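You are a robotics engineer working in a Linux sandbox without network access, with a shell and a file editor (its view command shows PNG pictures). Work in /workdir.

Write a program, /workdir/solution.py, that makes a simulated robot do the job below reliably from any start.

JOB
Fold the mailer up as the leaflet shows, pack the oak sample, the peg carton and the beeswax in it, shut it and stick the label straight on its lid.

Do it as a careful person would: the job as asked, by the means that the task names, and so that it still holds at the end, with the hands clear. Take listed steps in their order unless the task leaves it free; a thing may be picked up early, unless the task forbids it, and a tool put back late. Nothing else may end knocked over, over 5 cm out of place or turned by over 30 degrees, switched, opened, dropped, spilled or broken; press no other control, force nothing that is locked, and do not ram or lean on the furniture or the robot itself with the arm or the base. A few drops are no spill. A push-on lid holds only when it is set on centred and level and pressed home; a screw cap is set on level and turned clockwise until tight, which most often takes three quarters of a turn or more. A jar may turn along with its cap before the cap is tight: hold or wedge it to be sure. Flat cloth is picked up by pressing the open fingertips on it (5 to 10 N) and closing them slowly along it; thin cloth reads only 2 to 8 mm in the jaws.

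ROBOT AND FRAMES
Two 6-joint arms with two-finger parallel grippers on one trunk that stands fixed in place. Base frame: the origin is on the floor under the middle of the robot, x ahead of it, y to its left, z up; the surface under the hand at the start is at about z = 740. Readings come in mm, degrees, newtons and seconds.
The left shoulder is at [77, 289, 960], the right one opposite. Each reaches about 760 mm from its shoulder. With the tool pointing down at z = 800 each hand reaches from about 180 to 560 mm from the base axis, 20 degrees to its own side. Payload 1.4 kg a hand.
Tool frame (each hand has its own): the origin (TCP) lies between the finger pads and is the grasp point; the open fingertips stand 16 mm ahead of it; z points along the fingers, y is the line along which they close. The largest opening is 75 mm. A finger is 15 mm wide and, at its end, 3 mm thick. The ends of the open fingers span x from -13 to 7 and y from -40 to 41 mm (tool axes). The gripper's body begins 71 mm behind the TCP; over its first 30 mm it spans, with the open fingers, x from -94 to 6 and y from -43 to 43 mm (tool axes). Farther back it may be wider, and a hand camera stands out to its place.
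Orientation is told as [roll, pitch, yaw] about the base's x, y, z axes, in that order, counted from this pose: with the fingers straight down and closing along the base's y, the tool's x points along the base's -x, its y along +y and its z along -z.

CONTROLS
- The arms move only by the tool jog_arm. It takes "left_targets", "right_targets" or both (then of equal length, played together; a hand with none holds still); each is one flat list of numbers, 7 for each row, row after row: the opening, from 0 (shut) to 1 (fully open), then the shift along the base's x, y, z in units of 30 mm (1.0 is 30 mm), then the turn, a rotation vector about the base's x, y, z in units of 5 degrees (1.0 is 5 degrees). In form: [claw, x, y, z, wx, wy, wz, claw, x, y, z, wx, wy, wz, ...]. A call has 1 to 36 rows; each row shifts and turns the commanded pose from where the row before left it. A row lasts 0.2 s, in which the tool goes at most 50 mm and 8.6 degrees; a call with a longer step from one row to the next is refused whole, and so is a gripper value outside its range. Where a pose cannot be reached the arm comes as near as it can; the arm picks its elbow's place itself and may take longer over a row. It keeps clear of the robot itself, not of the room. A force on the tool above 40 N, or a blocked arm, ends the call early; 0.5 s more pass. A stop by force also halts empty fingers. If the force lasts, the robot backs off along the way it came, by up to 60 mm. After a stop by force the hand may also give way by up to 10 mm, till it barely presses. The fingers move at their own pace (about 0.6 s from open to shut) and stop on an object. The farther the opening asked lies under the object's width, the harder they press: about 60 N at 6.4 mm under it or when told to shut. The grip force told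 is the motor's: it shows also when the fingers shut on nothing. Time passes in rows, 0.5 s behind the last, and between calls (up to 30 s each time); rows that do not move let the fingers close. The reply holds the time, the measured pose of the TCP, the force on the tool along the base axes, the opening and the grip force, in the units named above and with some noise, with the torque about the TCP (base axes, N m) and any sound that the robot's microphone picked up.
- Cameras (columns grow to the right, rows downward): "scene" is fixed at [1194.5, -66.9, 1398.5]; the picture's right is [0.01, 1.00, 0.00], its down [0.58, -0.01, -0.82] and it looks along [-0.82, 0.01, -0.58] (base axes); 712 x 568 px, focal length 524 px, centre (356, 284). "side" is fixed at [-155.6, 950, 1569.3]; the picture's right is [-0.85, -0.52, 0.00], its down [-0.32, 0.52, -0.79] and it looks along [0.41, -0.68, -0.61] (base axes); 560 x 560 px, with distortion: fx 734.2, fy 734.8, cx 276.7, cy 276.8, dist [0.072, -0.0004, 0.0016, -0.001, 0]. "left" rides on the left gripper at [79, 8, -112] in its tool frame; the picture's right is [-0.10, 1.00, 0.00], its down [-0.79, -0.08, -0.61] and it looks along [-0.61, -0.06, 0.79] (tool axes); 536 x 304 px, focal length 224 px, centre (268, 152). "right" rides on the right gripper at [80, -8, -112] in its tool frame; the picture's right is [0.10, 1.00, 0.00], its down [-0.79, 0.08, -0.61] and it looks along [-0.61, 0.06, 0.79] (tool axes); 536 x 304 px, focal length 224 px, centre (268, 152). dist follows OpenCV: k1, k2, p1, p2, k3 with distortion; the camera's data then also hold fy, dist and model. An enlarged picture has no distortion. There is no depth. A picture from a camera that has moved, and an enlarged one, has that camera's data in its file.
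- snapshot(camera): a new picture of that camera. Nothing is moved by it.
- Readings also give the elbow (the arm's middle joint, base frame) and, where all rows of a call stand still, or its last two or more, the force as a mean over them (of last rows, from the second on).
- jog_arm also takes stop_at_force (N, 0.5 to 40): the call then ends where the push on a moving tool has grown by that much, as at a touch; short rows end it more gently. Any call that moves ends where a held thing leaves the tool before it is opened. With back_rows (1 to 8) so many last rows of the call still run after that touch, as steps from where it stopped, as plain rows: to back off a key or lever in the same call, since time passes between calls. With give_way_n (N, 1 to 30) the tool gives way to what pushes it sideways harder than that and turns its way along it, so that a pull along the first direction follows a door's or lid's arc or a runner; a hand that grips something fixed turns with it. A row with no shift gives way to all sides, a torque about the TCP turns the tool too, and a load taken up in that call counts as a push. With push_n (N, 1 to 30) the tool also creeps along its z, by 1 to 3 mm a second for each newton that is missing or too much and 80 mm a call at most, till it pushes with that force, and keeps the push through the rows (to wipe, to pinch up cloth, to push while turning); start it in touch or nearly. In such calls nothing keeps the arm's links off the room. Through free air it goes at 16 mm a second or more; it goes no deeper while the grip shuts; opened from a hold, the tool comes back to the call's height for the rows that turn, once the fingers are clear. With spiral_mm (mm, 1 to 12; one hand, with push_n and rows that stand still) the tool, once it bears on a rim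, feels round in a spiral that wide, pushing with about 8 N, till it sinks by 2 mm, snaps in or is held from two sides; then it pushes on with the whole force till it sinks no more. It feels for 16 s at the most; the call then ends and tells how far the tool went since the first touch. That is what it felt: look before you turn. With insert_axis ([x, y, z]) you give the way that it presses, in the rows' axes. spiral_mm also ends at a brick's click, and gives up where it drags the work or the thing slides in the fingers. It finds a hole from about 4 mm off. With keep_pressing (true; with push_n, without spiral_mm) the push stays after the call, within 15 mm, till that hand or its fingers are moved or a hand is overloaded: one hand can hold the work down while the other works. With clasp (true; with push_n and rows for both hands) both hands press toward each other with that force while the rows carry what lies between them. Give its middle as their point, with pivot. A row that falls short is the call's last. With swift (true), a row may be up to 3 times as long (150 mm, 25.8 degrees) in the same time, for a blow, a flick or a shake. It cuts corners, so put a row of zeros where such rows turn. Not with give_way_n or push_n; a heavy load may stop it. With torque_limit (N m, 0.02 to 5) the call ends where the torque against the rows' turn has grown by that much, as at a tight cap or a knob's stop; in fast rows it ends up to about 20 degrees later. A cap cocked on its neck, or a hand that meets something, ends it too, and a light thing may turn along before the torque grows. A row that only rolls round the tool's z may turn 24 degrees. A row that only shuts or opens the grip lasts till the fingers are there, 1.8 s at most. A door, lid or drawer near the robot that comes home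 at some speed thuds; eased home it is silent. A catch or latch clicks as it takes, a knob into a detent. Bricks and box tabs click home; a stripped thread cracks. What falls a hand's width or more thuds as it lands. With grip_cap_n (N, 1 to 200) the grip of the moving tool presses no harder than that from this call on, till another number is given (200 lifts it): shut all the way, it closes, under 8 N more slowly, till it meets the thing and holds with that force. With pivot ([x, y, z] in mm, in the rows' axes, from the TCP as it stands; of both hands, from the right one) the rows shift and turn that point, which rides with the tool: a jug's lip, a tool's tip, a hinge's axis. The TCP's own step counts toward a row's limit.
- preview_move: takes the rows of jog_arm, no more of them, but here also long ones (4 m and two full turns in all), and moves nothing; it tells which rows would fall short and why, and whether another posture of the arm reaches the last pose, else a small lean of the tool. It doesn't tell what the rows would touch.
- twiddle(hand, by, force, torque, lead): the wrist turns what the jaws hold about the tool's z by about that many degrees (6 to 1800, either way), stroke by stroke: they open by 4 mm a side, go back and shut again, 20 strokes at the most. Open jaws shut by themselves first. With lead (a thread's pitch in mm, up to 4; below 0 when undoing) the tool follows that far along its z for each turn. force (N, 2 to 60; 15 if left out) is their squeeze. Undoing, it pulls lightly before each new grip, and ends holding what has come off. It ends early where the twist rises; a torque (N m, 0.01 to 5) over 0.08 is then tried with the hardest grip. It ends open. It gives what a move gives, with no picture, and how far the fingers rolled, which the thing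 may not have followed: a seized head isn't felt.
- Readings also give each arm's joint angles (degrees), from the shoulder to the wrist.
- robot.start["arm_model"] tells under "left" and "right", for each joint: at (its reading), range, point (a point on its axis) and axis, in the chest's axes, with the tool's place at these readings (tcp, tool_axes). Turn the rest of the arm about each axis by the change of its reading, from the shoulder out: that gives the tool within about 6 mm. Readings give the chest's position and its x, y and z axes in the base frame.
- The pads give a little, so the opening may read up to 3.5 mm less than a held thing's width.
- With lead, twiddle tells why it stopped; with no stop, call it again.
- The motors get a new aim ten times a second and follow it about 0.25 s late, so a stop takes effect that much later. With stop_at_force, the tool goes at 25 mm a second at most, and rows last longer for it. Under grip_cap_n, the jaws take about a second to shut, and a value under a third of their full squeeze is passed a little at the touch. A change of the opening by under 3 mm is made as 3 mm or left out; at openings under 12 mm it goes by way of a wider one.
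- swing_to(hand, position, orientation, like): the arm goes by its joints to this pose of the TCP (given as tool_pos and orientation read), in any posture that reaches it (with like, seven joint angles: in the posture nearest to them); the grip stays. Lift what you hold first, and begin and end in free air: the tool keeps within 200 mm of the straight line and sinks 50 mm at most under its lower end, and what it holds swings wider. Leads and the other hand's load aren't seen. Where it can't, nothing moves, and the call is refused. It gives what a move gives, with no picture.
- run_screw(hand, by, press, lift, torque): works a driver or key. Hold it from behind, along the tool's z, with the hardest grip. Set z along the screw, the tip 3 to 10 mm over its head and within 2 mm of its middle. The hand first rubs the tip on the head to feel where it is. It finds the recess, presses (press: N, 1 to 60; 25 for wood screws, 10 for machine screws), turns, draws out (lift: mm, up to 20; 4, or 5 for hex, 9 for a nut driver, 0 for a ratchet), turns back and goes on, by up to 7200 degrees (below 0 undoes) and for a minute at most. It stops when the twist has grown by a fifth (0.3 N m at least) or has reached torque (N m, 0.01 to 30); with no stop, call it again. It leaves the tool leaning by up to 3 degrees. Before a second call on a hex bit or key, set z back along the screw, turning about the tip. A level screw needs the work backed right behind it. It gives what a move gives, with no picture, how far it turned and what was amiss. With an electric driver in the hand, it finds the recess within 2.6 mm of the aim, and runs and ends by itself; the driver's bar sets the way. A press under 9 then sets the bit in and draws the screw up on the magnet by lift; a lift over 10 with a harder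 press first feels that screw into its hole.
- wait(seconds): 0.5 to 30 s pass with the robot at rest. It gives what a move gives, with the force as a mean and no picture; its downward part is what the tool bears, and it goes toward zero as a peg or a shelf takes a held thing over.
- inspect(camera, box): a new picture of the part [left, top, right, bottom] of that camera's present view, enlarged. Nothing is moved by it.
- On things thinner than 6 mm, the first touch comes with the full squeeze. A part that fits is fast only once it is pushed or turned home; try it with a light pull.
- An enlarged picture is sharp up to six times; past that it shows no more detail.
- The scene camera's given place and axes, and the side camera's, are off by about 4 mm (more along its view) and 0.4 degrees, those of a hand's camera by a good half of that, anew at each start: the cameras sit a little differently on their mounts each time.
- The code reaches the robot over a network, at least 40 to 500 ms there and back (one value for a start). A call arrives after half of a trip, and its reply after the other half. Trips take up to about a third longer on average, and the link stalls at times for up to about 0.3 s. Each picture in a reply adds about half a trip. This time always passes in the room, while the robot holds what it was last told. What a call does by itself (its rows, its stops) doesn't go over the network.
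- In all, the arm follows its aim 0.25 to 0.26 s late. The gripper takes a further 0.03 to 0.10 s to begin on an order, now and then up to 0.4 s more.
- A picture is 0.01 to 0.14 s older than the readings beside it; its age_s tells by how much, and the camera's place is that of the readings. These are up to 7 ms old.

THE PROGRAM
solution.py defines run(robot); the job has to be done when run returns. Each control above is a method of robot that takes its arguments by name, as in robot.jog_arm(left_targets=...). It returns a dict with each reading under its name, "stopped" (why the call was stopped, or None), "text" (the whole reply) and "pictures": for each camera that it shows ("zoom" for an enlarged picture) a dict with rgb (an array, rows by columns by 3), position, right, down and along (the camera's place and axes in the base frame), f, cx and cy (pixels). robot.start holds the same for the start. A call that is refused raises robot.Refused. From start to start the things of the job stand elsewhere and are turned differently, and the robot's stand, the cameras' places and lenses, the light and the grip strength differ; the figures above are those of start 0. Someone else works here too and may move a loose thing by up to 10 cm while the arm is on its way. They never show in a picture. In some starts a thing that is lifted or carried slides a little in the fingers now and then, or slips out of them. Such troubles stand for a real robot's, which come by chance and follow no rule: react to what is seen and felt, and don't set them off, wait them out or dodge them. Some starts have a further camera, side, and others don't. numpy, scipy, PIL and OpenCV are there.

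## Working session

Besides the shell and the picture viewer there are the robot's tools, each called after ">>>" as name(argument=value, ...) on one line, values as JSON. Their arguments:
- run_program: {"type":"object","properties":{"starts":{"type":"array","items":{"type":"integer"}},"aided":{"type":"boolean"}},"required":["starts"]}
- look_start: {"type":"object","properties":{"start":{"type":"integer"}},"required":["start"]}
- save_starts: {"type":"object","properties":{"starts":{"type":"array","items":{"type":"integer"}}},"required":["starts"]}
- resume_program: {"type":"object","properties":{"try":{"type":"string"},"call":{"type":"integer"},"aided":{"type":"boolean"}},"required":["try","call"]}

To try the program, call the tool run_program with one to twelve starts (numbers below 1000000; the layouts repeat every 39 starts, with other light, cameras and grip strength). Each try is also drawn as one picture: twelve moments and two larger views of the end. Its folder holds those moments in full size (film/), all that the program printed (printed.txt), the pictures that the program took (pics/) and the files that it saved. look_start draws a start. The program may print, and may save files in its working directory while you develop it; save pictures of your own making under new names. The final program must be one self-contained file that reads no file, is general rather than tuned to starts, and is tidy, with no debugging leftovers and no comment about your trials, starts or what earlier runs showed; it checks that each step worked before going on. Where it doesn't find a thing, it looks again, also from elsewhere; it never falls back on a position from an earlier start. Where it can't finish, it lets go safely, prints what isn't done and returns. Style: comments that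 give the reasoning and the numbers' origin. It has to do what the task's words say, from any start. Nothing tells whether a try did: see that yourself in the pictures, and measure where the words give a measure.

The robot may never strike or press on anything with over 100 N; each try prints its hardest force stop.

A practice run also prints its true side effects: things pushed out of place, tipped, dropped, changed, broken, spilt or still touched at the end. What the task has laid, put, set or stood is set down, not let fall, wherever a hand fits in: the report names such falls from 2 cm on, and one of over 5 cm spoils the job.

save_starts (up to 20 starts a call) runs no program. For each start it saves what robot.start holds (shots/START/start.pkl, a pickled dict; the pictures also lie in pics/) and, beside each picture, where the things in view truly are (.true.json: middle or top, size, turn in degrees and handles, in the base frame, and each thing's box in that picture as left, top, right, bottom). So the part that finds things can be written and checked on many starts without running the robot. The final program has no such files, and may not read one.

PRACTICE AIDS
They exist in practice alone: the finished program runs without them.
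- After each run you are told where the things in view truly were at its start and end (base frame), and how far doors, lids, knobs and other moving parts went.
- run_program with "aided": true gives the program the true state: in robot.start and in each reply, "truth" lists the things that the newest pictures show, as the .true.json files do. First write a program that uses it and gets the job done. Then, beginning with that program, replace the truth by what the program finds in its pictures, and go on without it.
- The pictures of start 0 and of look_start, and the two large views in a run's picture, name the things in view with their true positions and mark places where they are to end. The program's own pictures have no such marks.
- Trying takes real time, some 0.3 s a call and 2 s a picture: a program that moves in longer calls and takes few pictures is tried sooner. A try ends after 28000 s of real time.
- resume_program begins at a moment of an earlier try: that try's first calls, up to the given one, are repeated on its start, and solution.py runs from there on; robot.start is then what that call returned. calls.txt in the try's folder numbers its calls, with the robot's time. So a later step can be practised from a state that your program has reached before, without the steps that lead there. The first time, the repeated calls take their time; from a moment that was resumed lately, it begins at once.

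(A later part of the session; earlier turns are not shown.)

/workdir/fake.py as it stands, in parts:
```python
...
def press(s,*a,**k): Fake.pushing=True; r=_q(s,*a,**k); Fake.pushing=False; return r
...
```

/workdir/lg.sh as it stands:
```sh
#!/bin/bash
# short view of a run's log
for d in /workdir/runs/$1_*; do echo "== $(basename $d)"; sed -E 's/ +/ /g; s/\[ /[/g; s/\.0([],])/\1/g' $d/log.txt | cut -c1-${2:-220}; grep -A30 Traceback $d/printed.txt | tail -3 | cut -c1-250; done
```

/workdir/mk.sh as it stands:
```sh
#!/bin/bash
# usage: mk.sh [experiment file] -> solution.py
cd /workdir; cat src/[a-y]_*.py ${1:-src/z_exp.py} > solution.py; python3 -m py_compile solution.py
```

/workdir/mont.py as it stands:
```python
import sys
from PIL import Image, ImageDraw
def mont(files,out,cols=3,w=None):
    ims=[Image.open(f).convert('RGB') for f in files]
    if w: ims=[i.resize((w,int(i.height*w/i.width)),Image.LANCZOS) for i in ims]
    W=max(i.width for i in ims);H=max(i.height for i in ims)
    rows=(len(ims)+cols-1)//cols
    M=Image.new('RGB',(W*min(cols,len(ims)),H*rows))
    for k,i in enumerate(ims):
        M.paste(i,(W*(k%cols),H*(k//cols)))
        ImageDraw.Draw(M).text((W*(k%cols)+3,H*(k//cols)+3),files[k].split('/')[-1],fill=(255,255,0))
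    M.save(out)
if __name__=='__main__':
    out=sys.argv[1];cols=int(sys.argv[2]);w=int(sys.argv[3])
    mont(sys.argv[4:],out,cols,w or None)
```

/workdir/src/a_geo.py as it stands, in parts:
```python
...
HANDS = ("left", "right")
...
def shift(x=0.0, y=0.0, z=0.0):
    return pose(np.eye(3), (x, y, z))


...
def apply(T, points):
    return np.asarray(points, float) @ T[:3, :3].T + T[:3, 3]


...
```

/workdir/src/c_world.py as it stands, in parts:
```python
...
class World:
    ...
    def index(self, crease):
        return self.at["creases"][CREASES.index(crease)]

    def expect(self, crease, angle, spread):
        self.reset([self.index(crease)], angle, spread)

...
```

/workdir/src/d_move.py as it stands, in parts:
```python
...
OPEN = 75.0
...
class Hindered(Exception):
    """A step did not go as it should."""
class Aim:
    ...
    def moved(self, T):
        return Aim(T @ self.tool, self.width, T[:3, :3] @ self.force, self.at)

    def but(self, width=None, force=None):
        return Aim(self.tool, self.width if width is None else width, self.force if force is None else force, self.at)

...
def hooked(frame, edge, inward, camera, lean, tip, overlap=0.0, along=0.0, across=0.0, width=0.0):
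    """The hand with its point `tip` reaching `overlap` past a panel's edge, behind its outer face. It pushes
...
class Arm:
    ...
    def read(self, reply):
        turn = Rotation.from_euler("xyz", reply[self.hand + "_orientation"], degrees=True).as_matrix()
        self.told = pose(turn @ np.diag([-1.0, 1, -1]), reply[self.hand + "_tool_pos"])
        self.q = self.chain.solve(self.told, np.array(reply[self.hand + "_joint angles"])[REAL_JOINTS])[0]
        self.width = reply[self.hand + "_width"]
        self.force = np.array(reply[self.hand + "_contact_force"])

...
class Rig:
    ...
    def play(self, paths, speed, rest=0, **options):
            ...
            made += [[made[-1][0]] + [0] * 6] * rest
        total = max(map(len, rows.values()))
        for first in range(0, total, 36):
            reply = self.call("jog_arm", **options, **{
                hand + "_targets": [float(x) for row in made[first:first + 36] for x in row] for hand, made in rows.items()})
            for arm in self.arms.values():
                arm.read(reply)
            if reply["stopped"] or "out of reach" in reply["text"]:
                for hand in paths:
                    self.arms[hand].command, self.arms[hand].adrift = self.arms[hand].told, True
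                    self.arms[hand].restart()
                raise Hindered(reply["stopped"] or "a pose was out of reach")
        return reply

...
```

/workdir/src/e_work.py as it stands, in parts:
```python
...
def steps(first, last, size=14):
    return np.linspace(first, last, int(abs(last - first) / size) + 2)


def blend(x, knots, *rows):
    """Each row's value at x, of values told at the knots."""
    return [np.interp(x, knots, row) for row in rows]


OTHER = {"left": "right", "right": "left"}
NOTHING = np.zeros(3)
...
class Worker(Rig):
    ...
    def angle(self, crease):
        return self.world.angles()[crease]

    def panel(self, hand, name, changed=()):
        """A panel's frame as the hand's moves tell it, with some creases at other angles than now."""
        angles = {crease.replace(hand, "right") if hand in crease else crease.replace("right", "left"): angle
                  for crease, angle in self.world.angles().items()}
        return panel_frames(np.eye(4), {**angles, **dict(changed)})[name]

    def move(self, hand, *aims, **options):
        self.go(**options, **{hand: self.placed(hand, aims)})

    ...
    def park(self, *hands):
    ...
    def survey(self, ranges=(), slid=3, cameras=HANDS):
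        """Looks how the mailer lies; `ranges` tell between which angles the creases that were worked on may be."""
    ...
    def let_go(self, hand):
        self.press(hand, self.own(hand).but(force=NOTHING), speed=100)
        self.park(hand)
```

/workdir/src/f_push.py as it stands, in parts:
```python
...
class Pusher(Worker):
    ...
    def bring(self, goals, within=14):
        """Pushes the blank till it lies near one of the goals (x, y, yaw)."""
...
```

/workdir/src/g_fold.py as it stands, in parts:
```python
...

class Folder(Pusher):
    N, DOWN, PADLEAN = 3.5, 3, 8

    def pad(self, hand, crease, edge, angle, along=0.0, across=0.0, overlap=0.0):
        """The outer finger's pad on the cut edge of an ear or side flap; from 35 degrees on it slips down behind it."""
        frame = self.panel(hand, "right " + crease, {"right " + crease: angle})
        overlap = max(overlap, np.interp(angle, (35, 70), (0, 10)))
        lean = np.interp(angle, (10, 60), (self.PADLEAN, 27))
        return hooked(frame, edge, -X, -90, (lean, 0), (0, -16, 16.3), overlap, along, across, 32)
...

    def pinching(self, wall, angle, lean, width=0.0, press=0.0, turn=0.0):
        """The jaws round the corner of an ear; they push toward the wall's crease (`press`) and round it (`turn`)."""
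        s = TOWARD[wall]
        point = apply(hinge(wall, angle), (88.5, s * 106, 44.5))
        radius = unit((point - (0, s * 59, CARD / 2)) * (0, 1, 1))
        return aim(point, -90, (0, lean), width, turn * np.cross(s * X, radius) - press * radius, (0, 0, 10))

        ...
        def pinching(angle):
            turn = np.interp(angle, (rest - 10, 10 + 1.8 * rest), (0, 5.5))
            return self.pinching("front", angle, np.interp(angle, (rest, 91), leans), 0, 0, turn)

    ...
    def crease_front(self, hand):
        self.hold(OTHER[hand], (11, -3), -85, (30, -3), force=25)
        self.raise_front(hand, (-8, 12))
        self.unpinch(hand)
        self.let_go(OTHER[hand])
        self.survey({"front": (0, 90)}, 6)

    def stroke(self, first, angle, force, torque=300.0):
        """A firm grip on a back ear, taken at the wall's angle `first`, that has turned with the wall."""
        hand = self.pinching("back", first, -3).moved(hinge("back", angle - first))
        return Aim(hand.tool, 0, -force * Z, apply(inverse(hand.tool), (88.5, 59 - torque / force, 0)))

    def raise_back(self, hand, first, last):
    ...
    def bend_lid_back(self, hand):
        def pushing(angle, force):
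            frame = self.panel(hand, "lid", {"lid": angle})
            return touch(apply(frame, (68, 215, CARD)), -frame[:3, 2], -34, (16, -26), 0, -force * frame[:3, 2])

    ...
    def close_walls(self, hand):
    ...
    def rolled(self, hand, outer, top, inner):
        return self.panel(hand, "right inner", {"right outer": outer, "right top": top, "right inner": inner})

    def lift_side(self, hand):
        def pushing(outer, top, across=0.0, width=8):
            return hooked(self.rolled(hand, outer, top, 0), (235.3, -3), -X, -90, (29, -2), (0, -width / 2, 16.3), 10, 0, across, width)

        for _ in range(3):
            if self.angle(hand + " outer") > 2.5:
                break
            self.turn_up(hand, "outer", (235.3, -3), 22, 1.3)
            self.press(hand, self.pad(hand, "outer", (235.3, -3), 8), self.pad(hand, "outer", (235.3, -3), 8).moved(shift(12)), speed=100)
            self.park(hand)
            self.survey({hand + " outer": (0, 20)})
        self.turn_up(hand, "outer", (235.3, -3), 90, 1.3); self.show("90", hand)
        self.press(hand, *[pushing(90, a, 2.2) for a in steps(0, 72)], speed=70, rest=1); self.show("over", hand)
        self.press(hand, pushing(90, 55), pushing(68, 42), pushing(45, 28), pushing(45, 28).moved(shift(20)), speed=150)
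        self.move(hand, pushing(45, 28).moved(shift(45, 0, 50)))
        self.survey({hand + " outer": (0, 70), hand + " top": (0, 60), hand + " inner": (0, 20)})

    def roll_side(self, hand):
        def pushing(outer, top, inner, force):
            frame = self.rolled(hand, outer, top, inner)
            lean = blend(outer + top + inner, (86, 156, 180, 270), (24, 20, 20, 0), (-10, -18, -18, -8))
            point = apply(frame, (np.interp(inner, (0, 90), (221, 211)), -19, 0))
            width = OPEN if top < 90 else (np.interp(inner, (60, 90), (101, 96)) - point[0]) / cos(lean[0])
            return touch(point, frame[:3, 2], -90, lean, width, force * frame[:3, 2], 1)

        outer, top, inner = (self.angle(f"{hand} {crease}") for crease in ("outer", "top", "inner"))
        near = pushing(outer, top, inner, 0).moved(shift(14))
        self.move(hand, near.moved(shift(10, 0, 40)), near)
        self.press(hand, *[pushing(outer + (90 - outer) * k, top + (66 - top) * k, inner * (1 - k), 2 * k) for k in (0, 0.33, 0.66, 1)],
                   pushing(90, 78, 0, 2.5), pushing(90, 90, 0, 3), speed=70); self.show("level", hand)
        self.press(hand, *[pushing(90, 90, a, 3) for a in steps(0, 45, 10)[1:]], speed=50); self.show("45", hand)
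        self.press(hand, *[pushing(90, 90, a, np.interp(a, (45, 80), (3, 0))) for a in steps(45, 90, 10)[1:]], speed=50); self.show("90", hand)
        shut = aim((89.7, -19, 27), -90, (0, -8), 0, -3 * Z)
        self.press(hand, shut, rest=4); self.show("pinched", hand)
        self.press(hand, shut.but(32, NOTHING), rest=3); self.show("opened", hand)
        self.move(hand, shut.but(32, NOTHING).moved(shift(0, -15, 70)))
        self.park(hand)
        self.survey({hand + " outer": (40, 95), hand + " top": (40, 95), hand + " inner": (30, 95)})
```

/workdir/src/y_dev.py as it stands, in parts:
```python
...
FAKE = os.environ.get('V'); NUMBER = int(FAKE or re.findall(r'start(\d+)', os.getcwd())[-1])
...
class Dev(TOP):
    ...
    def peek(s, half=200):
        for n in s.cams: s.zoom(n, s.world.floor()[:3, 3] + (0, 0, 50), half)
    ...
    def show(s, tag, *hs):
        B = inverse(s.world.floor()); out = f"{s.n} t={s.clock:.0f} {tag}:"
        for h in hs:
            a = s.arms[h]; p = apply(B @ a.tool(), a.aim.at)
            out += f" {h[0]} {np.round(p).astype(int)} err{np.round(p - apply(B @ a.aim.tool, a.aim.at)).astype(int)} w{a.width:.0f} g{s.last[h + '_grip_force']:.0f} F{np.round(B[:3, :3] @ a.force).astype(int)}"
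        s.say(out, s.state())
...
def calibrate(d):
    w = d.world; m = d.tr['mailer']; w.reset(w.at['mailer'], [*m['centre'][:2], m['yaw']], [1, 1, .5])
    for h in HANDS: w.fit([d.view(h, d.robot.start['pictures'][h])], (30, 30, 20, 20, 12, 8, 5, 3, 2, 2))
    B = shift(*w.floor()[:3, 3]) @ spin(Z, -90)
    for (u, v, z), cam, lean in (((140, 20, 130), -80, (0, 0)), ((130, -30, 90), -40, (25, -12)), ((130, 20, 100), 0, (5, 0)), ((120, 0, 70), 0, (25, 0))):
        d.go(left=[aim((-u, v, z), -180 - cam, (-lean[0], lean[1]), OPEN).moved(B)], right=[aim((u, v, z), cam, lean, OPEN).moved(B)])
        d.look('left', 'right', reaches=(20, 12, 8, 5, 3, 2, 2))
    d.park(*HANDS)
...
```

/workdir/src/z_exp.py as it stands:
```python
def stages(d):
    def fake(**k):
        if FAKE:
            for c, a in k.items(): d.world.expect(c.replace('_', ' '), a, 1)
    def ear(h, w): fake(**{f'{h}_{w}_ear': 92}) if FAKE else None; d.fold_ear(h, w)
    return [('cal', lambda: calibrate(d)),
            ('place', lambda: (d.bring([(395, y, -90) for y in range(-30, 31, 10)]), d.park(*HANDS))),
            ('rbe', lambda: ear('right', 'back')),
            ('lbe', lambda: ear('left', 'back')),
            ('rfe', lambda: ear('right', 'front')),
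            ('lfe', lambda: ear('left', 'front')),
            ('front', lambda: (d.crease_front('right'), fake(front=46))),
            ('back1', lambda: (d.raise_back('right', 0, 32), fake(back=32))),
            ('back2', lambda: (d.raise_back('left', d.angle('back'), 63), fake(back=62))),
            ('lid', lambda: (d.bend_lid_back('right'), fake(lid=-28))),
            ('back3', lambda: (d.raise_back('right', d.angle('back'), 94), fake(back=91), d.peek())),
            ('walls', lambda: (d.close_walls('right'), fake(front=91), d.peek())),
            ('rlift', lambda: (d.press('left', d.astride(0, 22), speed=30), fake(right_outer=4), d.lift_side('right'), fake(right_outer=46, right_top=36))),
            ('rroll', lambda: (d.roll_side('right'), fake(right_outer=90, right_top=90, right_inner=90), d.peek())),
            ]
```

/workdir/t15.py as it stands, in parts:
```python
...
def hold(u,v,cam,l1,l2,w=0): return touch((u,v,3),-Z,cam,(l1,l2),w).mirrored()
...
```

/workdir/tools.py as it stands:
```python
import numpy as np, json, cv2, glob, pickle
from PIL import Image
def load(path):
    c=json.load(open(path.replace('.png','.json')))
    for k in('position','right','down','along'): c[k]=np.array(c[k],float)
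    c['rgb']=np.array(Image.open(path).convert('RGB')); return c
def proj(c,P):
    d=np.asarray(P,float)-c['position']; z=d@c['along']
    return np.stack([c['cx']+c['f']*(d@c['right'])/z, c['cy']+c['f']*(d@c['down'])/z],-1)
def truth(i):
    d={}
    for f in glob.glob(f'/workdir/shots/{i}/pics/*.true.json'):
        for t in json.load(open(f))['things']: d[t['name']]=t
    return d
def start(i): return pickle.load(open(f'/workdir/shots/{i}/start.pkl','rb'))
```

>>> resume_program(try="runs/036_start7", call=261, aided=true)

```text
start 7: the program ran to its end; ended at 404 s after 22 calls; force stops 1, the hardest at 44 N; side effects: care box left back ear is still touched; picture: runs/037_start7/film.png
truly, at the start (base frame, mm): mailer middle [366.0, -20.0, 741.0], turned -87.0 degrees; oak sample middle [531.0, 375.0, 748.0], turned -112.0 degrees; mailer inside top [370.0, -19.0, 743.0], turned -87.0 degrees; peg carton middle [423.0, 370.0, 748.0], turned -75.0 degrees; beeswax middle [318.0, 352.0, 748.0], turned 148.0 degrees; label middle [393.0, -336.0, 815.0], turned -83.0 degrees; mailer front wall middle [273.0, -24.0, 741.0], turned to 0.0 degrees (shut 90.0, open 0.0); mailer left inner wall middle [357.0, 183.0, 741.0], turned to 0.0 degrees (shut 90.0, open 0.0); mailer right front ear middle [279.0, -140.0, 741.0], turned to -0.0 degrees (shut 90.0, open 0.0); mailer left wall top middle [359.0, 146.0, 741.0], turned to 0.0 degrees (shut 90.0, open 0.0); mailer left front ear middle [269.0, 93.0, 741.0], turned to -0.0 degrees (shut 90.0, open 0.0); mailer left outer wall middle [360.0, 108.0, 741.0], turned to -0.0 degrees (shut 90.0, open 0.0); mailer right outer wall middle [371.0, -147.0, 741.0], turned to -0.0 degrees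 (shut 90.0, open 0.0); mailer right wall top middle [373.0, -185.0, 741.0], turned to 0.0 degrees (shut 90.0, open 0.0); mailer back wall middle [459.0, -16.0, 741.0], turned to -0.0 degrees (shut 90.0, open 0.0); mailer left back ear middle [453.0, 101.0, 741.0], turned to 0.0 degrees (shut 90.0, open 0.0)
truly, at the end (base frame, mm): mailer middle [401.0, 2.0, 741.0], turned -84.0 degrees; oak sample middle [531.0, 375.0, 748.0], turned -112.0 degrees; mailer inside top [405.0, 2.0, 743.0], turned -84.0 degrees; peg carton middle [423.0, 370.0, 748.0], turned -75.0 degrees; beeswax middle [318.0, 352.0, 748.0], turned 148.0 degrees; label middle [393.0, -336.0, 815.0], turned -83.0 degrees; mailer right inner wall middle [421.0, -201.0, 742.0], turned to 0.2 degrees (shut 90.0, open 0.0); mailer left back ear middle [429.0, 93.0, 778.0], turned to 94.5 degrees (shut 90.0, open 0.0); mailer right wall top middle [417.0, -163.0, 742.0], turned to 0.0 degrees (shut 90.0, open 0.0); mailer left front ear middle [347.0, 83.0, 782.0], turned to 98.3 degrees (shut 90.0, open 0.0); mailer left outer wall middle [388.0, 129.0, 742.0], turned to 0.2 degrees (shut 90.0, open 0.0); mailer right outer wall middle [414.0, -126.0, 742.0], turned to 0.0 degrees (shut 90.0, open 0.0); mailer left lid wing middle [493.0, 119.0, 855.0], turned to 0.0 degrees (shut 90.0, open 0.0); mailer left wall top middle [385.0, 167.0, 742.0], turned to -0.0 degrees (shut 90.0, open 0.0); label feeder middle [426.0, -332.0, 777.0], turned -83.0 degrees; mailer back wall middle [464.0, 8.0, 776.0], turned to 82.7 degrees (shut 90.0, open 0.0)
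truly, parts that move: mailer front wall turns from 90 (shut) to 0 (open) degrees: 0 at the start, 0 to 89.9 on the way, 89.6 at the end; mailer left inner wall turns from 90 (shut) to 0 (open) degrees: 0 at the start, 0 to 0 on the way, 0 at the end; mailer right front ear turns from 90 (shut) to 0 (open) degrees: -0 at the start, -0 to 90.2 on the way, 88.3 at the end; mailer left wall top turns from 90 (shut) to 0 (open) degrees: 0 at the start, 0 to 0 on the way, -0 at the end; mailer left front ear turns from 90 (shut) to 0 (open) degrees: -0 at the start, -0 to 98.3 on the way, 98.3 at the end; mailer left outer wall turns from 90 (shut) to 0 (open) degrees: -0 at the start, -0 to 0.2 on the way, 0.2 at the end; mailer right outer wall turns from 90 (shut) to 0 (open) degrees: -0 at the start, -0 to 12.3 on the way, 0 at the end; mailer right wall top turns from 90 (shut) to 0 (open) degrees: 0 at the start, 0 to 10.5 on the way, 0 at the end
Traceback (most recent call last):
  File "solution.py", line 1259, in run
    step(); d.checkpoint(name)
    ~~~~^^
  File "solution.py", line 1288, in <lambda>
    ('rlift', lambda: (d.press('left', d.astride(0, 22), speed=30), fake(right_outer=4), d.lift_side('right'), fake(right_outer=46, right_top=36))),
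                                                                                         ~~~~~~~~~~~^^^^^^^^^
  File "solution.py", line 1149, in lift_side
    self.turn_up(hand, "outer", (235.3, -3), 22, 1.3)
    ~~~~~~~~~~~~^^^^^^^^^^^^^^^^^^^^^^^^^^^^^^^^^^^^^
  File "solution.py", line 1034, in turn_up
    self.press(hand, clear.but(force=down), speed=30, rest=1)
    ~~~~~~~~~~^^^^^^^^^^^^^^^^^^^^^^^^^^^^^^^^^^^^^^^^^^^^^^^
  File "solution.py", line 816, in press
    return self.play({hand: self.placed(hand, aims)}, speed, rest, **options)
           ~~~~~~~~~^^^^^^^^^^^^^^^^^^^^^^^^^^^^^^^^^^^^^^^^^^^^^^^^^^^^^^^^^
  File "solution.py", line 731, in play
    raise Hindered(reply["stopped"] or "a pose was out of reach")
<run_path>.Hindered: stopped in row 2 (right hand): the force on the tool passed its limit at 44 N (the readings are from after the stop); the commanded pose is now the measured one
```

```bash
cd /workdir; ./lg.sh 037 220
```

```text
== 037_start7
resumed /workdir/ckpt/7_walls_377.0.pkl 377.0
 look 268 212/320 [399.4 2.5 -84.3] fr=90 ba=92 li=-35 rfe=95 rbe=90 lfe=93 lbe=93 | M=401,2,742,-84,0 lbe=85 lfe=95 bw=91
270 t=388 edge: r [234 -2 1] err[-1 1 1] w32 g1 F[3 0 0] M=401,2,742,-84,0 lbe=85 lfe=95 bw=91
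271 t=389 20: r [228 -2 37] err[-3 1 1] w32 g2 F[2 0 -2] M=401,2,742,-84,0 riw=6 lbe=85 lfe=95 rwt=7 row=8 bw=91
 look 276 241/358 [400.1 2.3 -84.2] fr=90 ba=92 li=-34 rfe=95 rbe=91 lfe=93 lbe=93 | M=401,2,742,-84,0 lbe=85 lfe=95 bw=91 fw=90
 look 282 227/326 [400.2 2.3 -84.2] fr=90 ba=92 li=-34 rfe=95 rbe=91 lfe=93 lbe=93 | M=401,2,742,-84,0 lbe=85 lfe=95 bw=91
 283 ['stopped in row 2 (right hand): the force on the tool passed its limit at 44 N (the readings are from after the stop); the commanded pose is now the measured one']
    raise Hindered(reply["stopped"] or "a pose was out of reach")
<run_path>.Hindered: stopped in row 2 (right hand): the force on the tool passed its limit at 44 N (the readings are from after the stop); the commanded pose is now the measured one
```

```bash
cd /workdir; ls runs/037_start7/film | tail -4; tail -4 runs/037_start7/calls.txt | cut -c1-600; python3 mont.py tmp/m.png 2 640 $(ls runs/037_start7/film/*.png | tail -2) $(ls runs/037_start7/pics/*_right.png | tail -2)
```

```text
08_366s.png
09_385s.png
10_385s.png
11_404s.png
280 402.6 s jog_arm
281 402.7 s snapshot
282 402.8 s snapshot
283 403.9 s jog_arm
```

View /workdir/tmp/m.png

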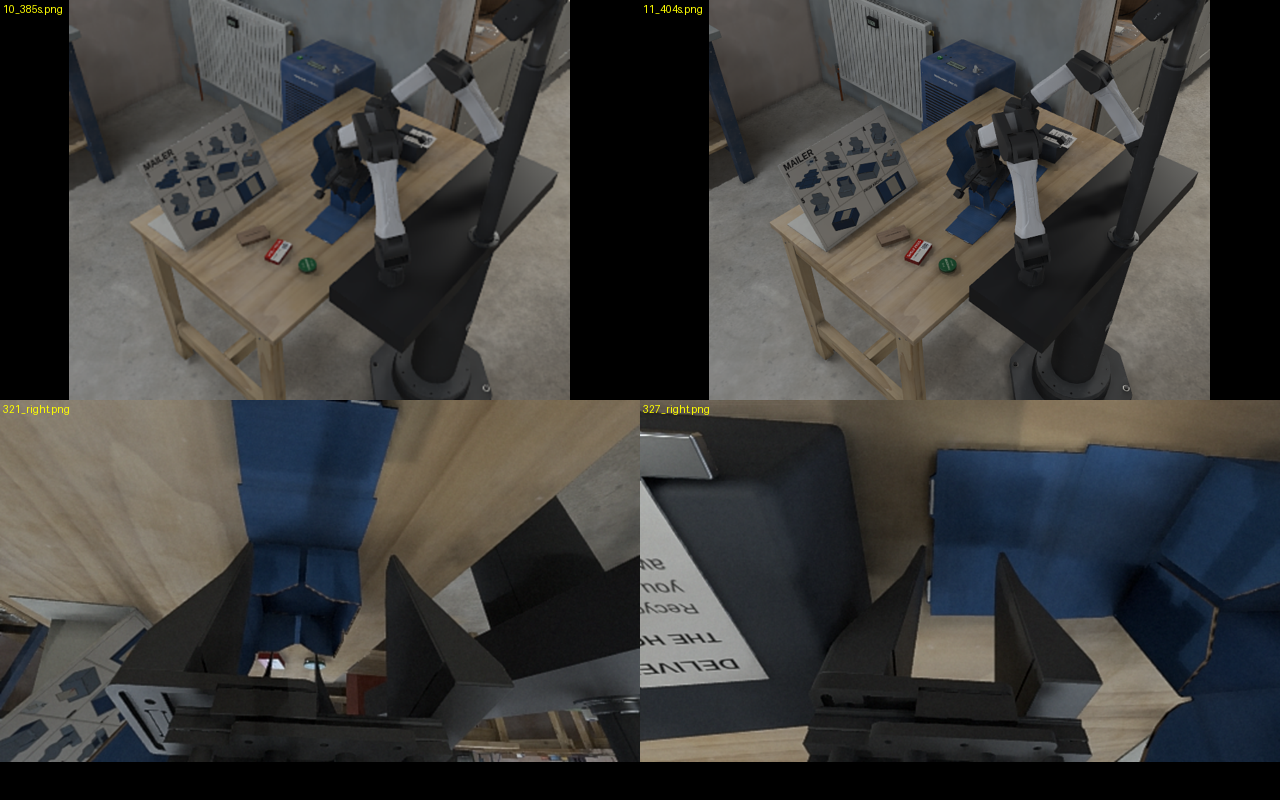

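```bash
cd /workdir
cat > t17.py <<'EOF'
from tools import *
for i in range(39):
    t=truth(i); l=t.get('label'); f=t.get('label feeder'); m=t['mailer']
    g=lambda k:'(%4.0f %4.0f %4.0f)'%(*t[k]['centre'][:2],t[k]['yaw']) if k in t else '-'
    print(i,g('mailer'),'L',g('label'),'F',g('label feeder'),g('oak sample'),g('peg carton'),g('beeswax'),[k for k in t if 'mailer' not in k and k not in('label','label feeder','oak sample','peg carton','beeswax')], 'side' in start(i)['pictures'])
EOF
python3 t17.py
```

```text
0 ( 351 -181 -100) L ( 443 -487  -50) F - ( 370  132  -42) ( 431  276  -57) ( 258  293  -12) [] True
1 ( 437   38  -90) L ( 360 -294 -118) F ( 389 -310 -118) ( 615  257 -134) ( 537  432  128) ( 336  284  161) [] True
2 ( 402  -41 -139) L ( 471 -411  -67) F - ( 377  330   68) ( 558  217 -108) ( 327  172  -91) [] True
3 ( 456 -129 -101) L ( 242 -312  -65) F ( 272 -298  -65) ( 451  205   13) ( 233  109 -146) ( 276  -62 -104) [] True
4 ( 412 -100  -81) L ( 318 -481  -75) F - ( 504  176   -1) ( 463  306  -84) ( 292  222  -53) [] True
5 ( 271   93  -94) L ( 397 -247 -119) F - ( 461  371  -39) ( 351  403  -92) ( 337  497  -69) [] True
6 ( 274  -94  -88) L ( 486 -346  -91) F - ( 466  149  -97) ( 361  220   70) ( 255  235   60) [] True
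7 ( 366  -20  -87) L ( 393 -336  -83) F - ( 531  375 -112) ( 423  370  -75) ( 318  352  148) [] True
8 ( 326   70  -84) L ( 351 -332 -105) F - ( 426  302   86) ( 569  365  141) ( 396  436  162) [] True
9 ( 403    6 -109) L ( 500 -325  -85) F - ( 360  247   64) ( 572  336   71) ( 589  137  -68) [] True
10 ( 374  -68 -106) L ( 481 -500  -68) F ( 511 -487  -68) ( 582  151 -108) ( 432  296 -166) ( 310  185  161) [] True
11 ( 263  101  -96) L ( 419 -313 -119) F - ( 515  300  -84) ( 315  410   17) ( 427  307 -133) [] True
12 ( 261  -35  -93) L ( 379 -460  -84) F - ( 339  271  152) ( 481  137    4) ( 463  258   60) [] True
13 ( 428  -89 -120) L ( 386 -508  -81) F - ( 493  318   53) ( 447  157 -123) ( 322  268  103) [] True
14 ( 433   96 -151) L ( 488 -312  -98) F - ( 646  362  124) ( 445  480   18) ( 354  279  148) [] True
15 ( 338  -95 -109) L ( 460 -405 -112) F - ( 497  258  -14) ( 363  281    0) ( 386  187   -5) [] True
16 ( 424  -99  -89) L ( 284 -401  -88) F - ( 545  312 -171) ( 301  313 -142) ( 489  189 -122) [] True
17 ( 422   64  -92) L ( 576 -281 -121) F - ( 657  313   -9) ( 612  409    5) ( 412  384 -107) [] True
18 ( 303 -104  -81) L ( 515 -392  -53) F - ( 477  263  165) ( 382  158  -77) ( 487  172   69) [] True
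19 ( 357   22  -91) L ( 553 -295  -82) F - ( 588  232  -49) ( 557  414 -111) ( 407  340 -162) [] True
20 ( 511  -18    8) L ( 487 -371  -86) F - ( 526  396  -82) ( 339  399 -168) ( 338  262 -155) [] True
21 ( 364  -29 -107) L ( 429 -370 -117) F - ( 562  394  106) ( 557  202  115) ( 416  364  -51) [] True
22 ( 420 -109  -68) L ( 598 -356 -127) F - ( 579  243  108) ( 527  339  176) ( 416  220  131) [] True
23 ( 463  -32  -33) L ( 328 -346  -69) F ( 359 -335  -69) ( 539  371  -66) ( 343  204  103) ( 426  386  -12) [] True
24 ( 277  -68  -83) L ( 421 -391  -76) F - ( 293  281    8) ( 535  316  -19) ( 428  171 -105) [] True
25 ( 405   -4 -104) L ( 263 -355  -83) F ( 296 -351  -83) ( 526  335  -73) ( 276  287  -89) ( 357  331 -154) [] True
26 ( 348  -21  -84) L ( 474 -247  -81) F - ( 524  297 -127) ( 390  302 -164) ( 256  285   32) [] True
27 ( 291   48 -113) L ( 378 -246  -99) F - ( 350  464 -171) ( 472  260  117) ( 307  375  157) [] True
28 ( 347    0  -96) L ( 475 -380  -98) F - ( 306  309   99) ( 489  365  147) ( 277  187  -63) [] True
29 ( 325  -38  -94) L ( 257 -419 -114) F - ( 384  273  105) ( 279  333   91) ( 206  231 -158) [] True
30 ( 274   74  -98) L ( 418 -251 -119) F - ( 531  344   32) ( 364  389   76) ( 230  462 -140) [] True
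31 ( 394   48  -79) L ( 270 -305  -92) F ( 303 -305  -92) ( 285  352 -131) ( 518  383    2) ( 306  510   87) [] True
32 ( 353   -7  -92) L ( 359 -343  -80) F - ( 530  212   17) ( 457  341   40) ( 287  333  145) [] True
33 ( 329  106  -94) L ( 466 -242  -79) F - ( 513  364 -117) ( 286  431   68) ( 215  317 -179) [] True
34 ( 366   63  -76) L ( 344 -378  -82) F - ( 540  313  170) ( 464  442  104) ( 366  399  145) [] True
35 ( 443   48 -108) L ( 555 -363  -58) F - ( 484  499  148) ( 634  257   -2) ( 370  279 -134) [] True
36 ( 357  104 -159) L ( 294 -345  -94) F - ( 445  355  -67) ( 272  295  155) ( 405  465  132) [] True
37 ( 343  -45 -116) L ( 269 -366 -113) F - ( 519  358  151) ( 386  349 -138) ( 224  333 -176) [] True
38 ( 430 -116  -97) L ( 490 -469  -96) F - ( 581  258    1) ( 638  141   34) ( 433  278  -47) [] True
```

```bash
cd /workdir; python3 - <<'EOF'
s=open('src/g_fold.py').read()
a=s.index('class Folder'); b=s.index('    def pinching(')
s=s[:a]+'''# A point on the cut edge of each panel that has to come up off the table.
EDGES = {"back ear": (144, 88), "front ear": (144, -88), "outer": (235.3, 0)}


class Folder(Pusher):
    def pad(self, hand, crease, angle, lean, overlap=0.0, along=0.0, across=0.0):
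        """The outer finger's pad on the cut edge of an ear or side flap."""
        frame = self.panel(hand, "right " + crease, {"right " + crease: angle})
        return hooked(frame, EDGES[crease], -X, -90, (lean, 0), (0, -16, 16.3), overlap, along, across, 32)

    def gap(self, hand, crease):
        return apply(self.panel(hand, "right " + crease), (*EDGES[crease], 0))[2]

    def pry(self, hand, crease):
        """Lifts a flat panel's edge by the pad's friction, so that the crease keeps it some millimetres up."""
        top, roll = (21, 1.15) if crease == "outer" else (25, 0.9)
        over = self.pad(hand, crease, 0, 8).but(40).moved(shift(-0.5, 0, 5))
        self.move(hand, over.moved(shift(z=100)), over.moved(shift(z=18)), within=2)
        for _ in range(5):
            self.survey({f"{hand} {crease}": (0, 15)}, 1)
            if self.gap(hand, crease) > 4.5:
                return
            self.move(hand, over, speed=60, within=1)
            self.press(hand, over.moved(shift(z=-5)).but(force=-3 * Z), speed=25, rest=1)
            self.press(hand, self.pad(hand, crease, 0, 8).but(force=(-3.5, 0, -1)), speed=30, rest=1); self.show("edge", hand)
            path = [self.pad(hand, crease, a, 8 + roll * a, 0, 3.5, 1.2) for a in steps(0, top, 5)[1:]]
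            self.press(hand, *path, speed=60); self.show("pried", hand)
            self.move(hand, path[-1].but(40, NOTHING).moved(shift(12)), over.moved(shift(6, 0, 18)))
        raise Hindered(f"the {hand} {crease} did not come up")

    def turn_up(self, hand, crease, top):
        """Takes a pried edge on the pad and turns the panel; from 35 degrees on the fingertip slips down behind it."""
        rest, overlap = self.angle(f"{hand} {crease}"), min(self.gap(hand, crease) - 1, 9)

        def pad(angle, *forces):
            lean, deeper = np.interp(angle, (10, 60), (10, 27)), np.interp(angle, (35, 70), (overlap, 10))
            return self.pad(hand, crease, angle, lean, deeper, *forces)

        self.move(hand, pad(rest).but(40).moved(shift(2, 0, 20)), pad(rest).but(40).moved(shift(2)), speed=80, within=1.5)
        self.press(hand, pad(rest).but(force=-3.5 * X), speed=30, rest=1); self.show("edge", hand)
        self.press(hand, *[pad(a, np.interp(a, (30, 75), (3.5, 0)), 1.2) for a in steps(rest, top, 10)[1:]], speed=70)
        if top > 160:
            self.press(hand, pad(top, 0, 4), rest=1)
        self.show("top", hand)
        back = [pad(a) for a in steps(top, 0.55 * top - 14, 25)]
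        self.press(hand, *back, back[-1].moved(shift(15)), speed=170)
        self.park(hand)
        self.survey({f"{hand} {crease}": (0, 100)})

    def prefold(self, hand, crease, top):
        holds = {"back ear": ((70, 37), 0, (30, -2)), "front ear": ((76, -39), 0, (33, 2)), "outer": ((25, 0), -90, (15, 0))}
        self.hold(OTHER[hand], *holds[crease])
        for _ in range(3):
            self.pry(hand, crease)
            self.turn_up(hand, crease, top)
            if self.angle(f"{hand} {crease}") > 0.4 * top - 5:
                break
        self.let_go(OTHER[hand])

'''+s[b:]
a=s.index('    def lift_side'); b=s.index('    def roll_side')
s=s[:a]+s[b:]
a=s.index('        outer, top, inner = (self'); b=s.index('        self.press(hand, *[pushing(90, 90, a, 3)')
s=s[:a]+'''        def lifting(outer, force):
            width = np.interp(outer, (45, 90), (10, OPEN))
            return hooked(self.rolled(hand, outer, 0, 0), (235.3, -12), -X, -90, (24, -6), (0, width / 2 + 4.5, 16.3), 14,
                          force * np.interp(outer, (40, 75), (1.5, 0)), force, width)

        rest = self.angle(hand + " outer")
        near = lifting(rest, 0).moved(shift(10))
        self.move(hand, near.moved(shift(10, 0, 40)), near, within=2)
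        self.press(hand, *[lifting(a, np.interp(a, (rest, 85), (0.5, 1.3))) for a in steps(rest, 90)], speed=70); self.show("upright", hand)
        self.press(hand, *[pushing(90, a, 0, 2.5) for a in steps(15, 90)], speed=70); self.show("level", hand)
'''+s[b:]
s=s.replace("lean = blend(outer + top + inner, (86, 156, 180, 270), (24, 20, 20, 0), (-10, -18, -18, -8))","lean = blend(top + inner, (0, 66, 90, 180), (24, 20, 20, 0), (-6, -18, -18, -8))")
open('src/g_fold.py','w').write(s)
open('src/z_exp.py','w').write('''def stages(d):
    def fake(**k):
        if FAKE:
            for c, a in k.items(): d.world.expect(c.replace('_', ' '), a, 1)
    if FAKE:
        pry, up = d.pry, d.turn_up
        d.pry = lambda h, c: (d.world.expect(f'{h} {c}', 0, 1), setattr(d, 'survey', lambda *a, n=[0]: (n.append(0), len(n) > 2 and d.world.expect(f'{h} {c}', 4 if c == 'outer' else 8, 1))), pry(h, c), delattr(d, 'survey'))
        d.turn_up = lambda h, c, t: (up(h, c, t), d.world.expect(f'{h} {c}', .55 * t - 4, 1))
    Y0 = {31: 65}.get(NUMBER, 35)
    return [('cal', lambda: calibrate(d)),
            ('place', lambda: (d.bring([(395, y, -90) for y in (Y0, Y0 + 10)]), d.park(*HANDS))),
            ('rbe', lambda: d.prefold('right', 'back ear', 174)),
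            ('rfe', lambda: d.prefold('right', 'front ear', 174)),
            ('lbe', lambda: d.prefold('left', 'back ear', 174)),
            ('lfe', lambda: d.prefold('left', 'front ear', 174)),
            ('ro', lambda: d.prefold('right', 'outer', 80)),
            ('lo', lambda: d.prefold('left', 'outer', 80)),
            ('front', lambda: (d.crease_front('right'), fake(front=46))),
            ('back1', lambda: (d.raise_back('right', 0, 32), fake(back=32))),
            ('back2', lambda: (d.raise_back('left', d.angle('back'), 63), fake(back=62))),
            ('lid', lambda: (d.bend_lid_back('right'), fake(lid=-33))),
            ('back3', lambda: (d.raise_back('right', d.angle('back'), 94), fake(back=91))),
            ('walls', lambda: (d.close_walls('right'), fake(front=91))),
            ('rroll', lambda: (d.roll_side('right'), fake(right_outer=90, right_top=90, right_inner=90), d.peek())),
            ]
''')
s=open('src/d_move.py').read()
s=s.replace('''                for hand in paths:
                    self.arms[hand].command, self.arms[hand].adrift''','''                for hand in HANDS if reply["stopped"] else paths:
                    self.arms[hand].command, self.arms[hand].adrift''')
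open('src/d_move.py','w').write(s)
EOF
./mk.sh; V=7 python3 fake.py 7; V=31 python3 fake.py 31
```

```text
start 7 cpu 7.7 208 t=375 opened: r [ 90 -19  
start 31 cpu 16.6 209 t=378 opened: r [ 90 -19  
   151 ['right joint -20 j4 [33. 69. 23. 83. 92. 34.]'] < 152 t=279 pinched
   152 ['right joint -0 j4 [31. 77. 23. 76. 92. 32.]'] < 152 t=279 pinched
   153 ['right joint -238 j2 [ 40. 118.   2.  88. 111.  39.]'] < 153 t=282 back 32
   159 ['right joint -243 j2 [ 41. 118.   2.  88. 114.  39.]'] < 162 t=297 took over
   160 ['right joint -244 j2 [ 41. 118.   2.  88. 114.  39.]'] < 162 t=297 took over
   161 ['right joint -284 j2 [ 44. 118.   2.  88. 115.  42.]'] < 162 t=297 took over
   162 ['right joint -349 j2 [ 44. 118.   2.  88. 116.  43.]'] < 162 t=297 took over
   166 ['right joint -348 j2 [ 34. 118.   2.  88.  90. -24.]'] < 167 t=306 bent
   167 ['right joint -332 j2 [ 37. 118.   2.  88.  93. -22.]'] < 167 t=306 bent
   168 ['right joint -327 j2 [ 34. 118.   2.  88.  92. -24.]'] < 173 t=318 pinched
   169 ['right joint -328 j2 [ 34. 118.   2.  88.  91. -24.]'] < 173 t=318 pinched
   172 ['right joint -319 j2 [ 37. 118.   2.  88.  92.  37.]'] < 173 t=318 pinched
   173 ['right joint -248 j2 [ 35. 118.   2.  88.  92.  36.]'] < 173 t=318 pinched
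   174 ['right joint -239 j2 [ 36. 118.   2.  88.  92.  36.]'] < 178 t=326 took over
   179 ['right joint -234 j2 [ 37. 118.   2.  88.  95.  37.]'] < 179 t=329 back 94
   184 ['right joint -227 j2 [ 47. 118.   2.  88. 117.  46.]'] < 187 t=341 alone
   185 ['right joint -227 j2 [ 47. 118.   2.  88. 117.  46.]'] < 187 t=341 alone
   186 ['right joint -268 j2 [ 51. 118.   2.  88. 118.  50.]'] < 187 t=341 alone
   187 ['right joint -333 j2 [ 51. 118.   2.  88. 119.  51.]'] < 187 t=341 alone
   190 ['right joint -325 j2 [ 53. 118.   2.  88. 109.  54.]'] < 191 t=348 pinched
   191 ['right joint -254 j2 [ 51. 118.   2.  88. 110.  52.]'] < 191 t=348 pinched
   192 ['right joint -255 j2 [ 52. 118.   2.  88. 111.  52.]'] < 192 t=349 front 62
   193 ['right joint -251 j2 [ 49. 118.   2.  88. 108.  49.]'] < 193 t=350 front 79
   194 ['right joint -241 j2 [ 46. 118.   2.  88. 105.  46.]'] < 194 t=352 front 95
   195 ['right joint -208 j2 [ 43. 118.   2.  88. 102.  44.]'] < 195 t=353 up
   197 ['right joint -227 j2 [ 43. 118.   2.  88. 100.  43.]'] < 200 t=362 alone
   198 ['right joint -227 j2 [ 43. 118.   2.  88. 100.  43.]'] < 200 t=362 alone
   199 ['right joint -268 j2 [ 46. 118.   2.  88. 100.  46.]'] < 200 t=362 alone
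   200 ['right joint -300 j2 [ 26. 118.   2.  88.  73. -63.]'] < 200 t=362 alone
   203 ['right joint -299 j2 [ 24. 118.   2.  88.  70. -59.]'] < 204 t=369 upright
   204 ['right joint -285 j2 [ 23. 118.   2.  88.  67.  20.]'] < 204 t=369 upright
   205 ['right joint -286 j2 [ 29. 118.   2.  88.  71.  27.]'] < 205 t=371 level
   206 ['right joint -235 j2 [ 40. 118.   2.  88.  87.  37.]'] < 206 t=373 45
   207 ['right joint -222 j2 [ 42. 118.   2.  88.  95.  42.]'] < 207 t=375 90
   208 ['right joint -212 j2 [ 42. 118.   2.  88.  96.  42.]'] < 208 t=377 pinched
   209 ['right joint -220 j2 [ 42. 118.   2.  88.  95.  42.]'] < 209 t=378 opened
   210 ['right joint -291 j2 [ 43. 118.   2.  88.  96.  43.]'] < 
   211 ['right joint -300 j2 [ 26. 118.   2.  88.  72. -63.]'] < 
```

```bash
cd /workdir; sed -i 's/Y0 = {31: 65}.get(NUMBER, 35)/Y0 = {7: 28}.get(NUMBER, 15)/; s/(395, y, -90) for y in (Y0, Y0 + 10)\]/(392, y, -92) for y in (Y0, Y0 + 6)], 12/' src/z_exp.py; sed -i 's/"back", first, -3)/"back", first, -6)/g' src/g_fold.py; ./mk.sh; for i in 7 34; do V=$i python3 fake.py $i | cut -c1-150 | head; done
```

```text
start 7 cpu 9.3 208 t=375 opened: r [ 90 -19  
start 34 cpu 9.3 209 t=378 opened: r [ 90 -19  
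```

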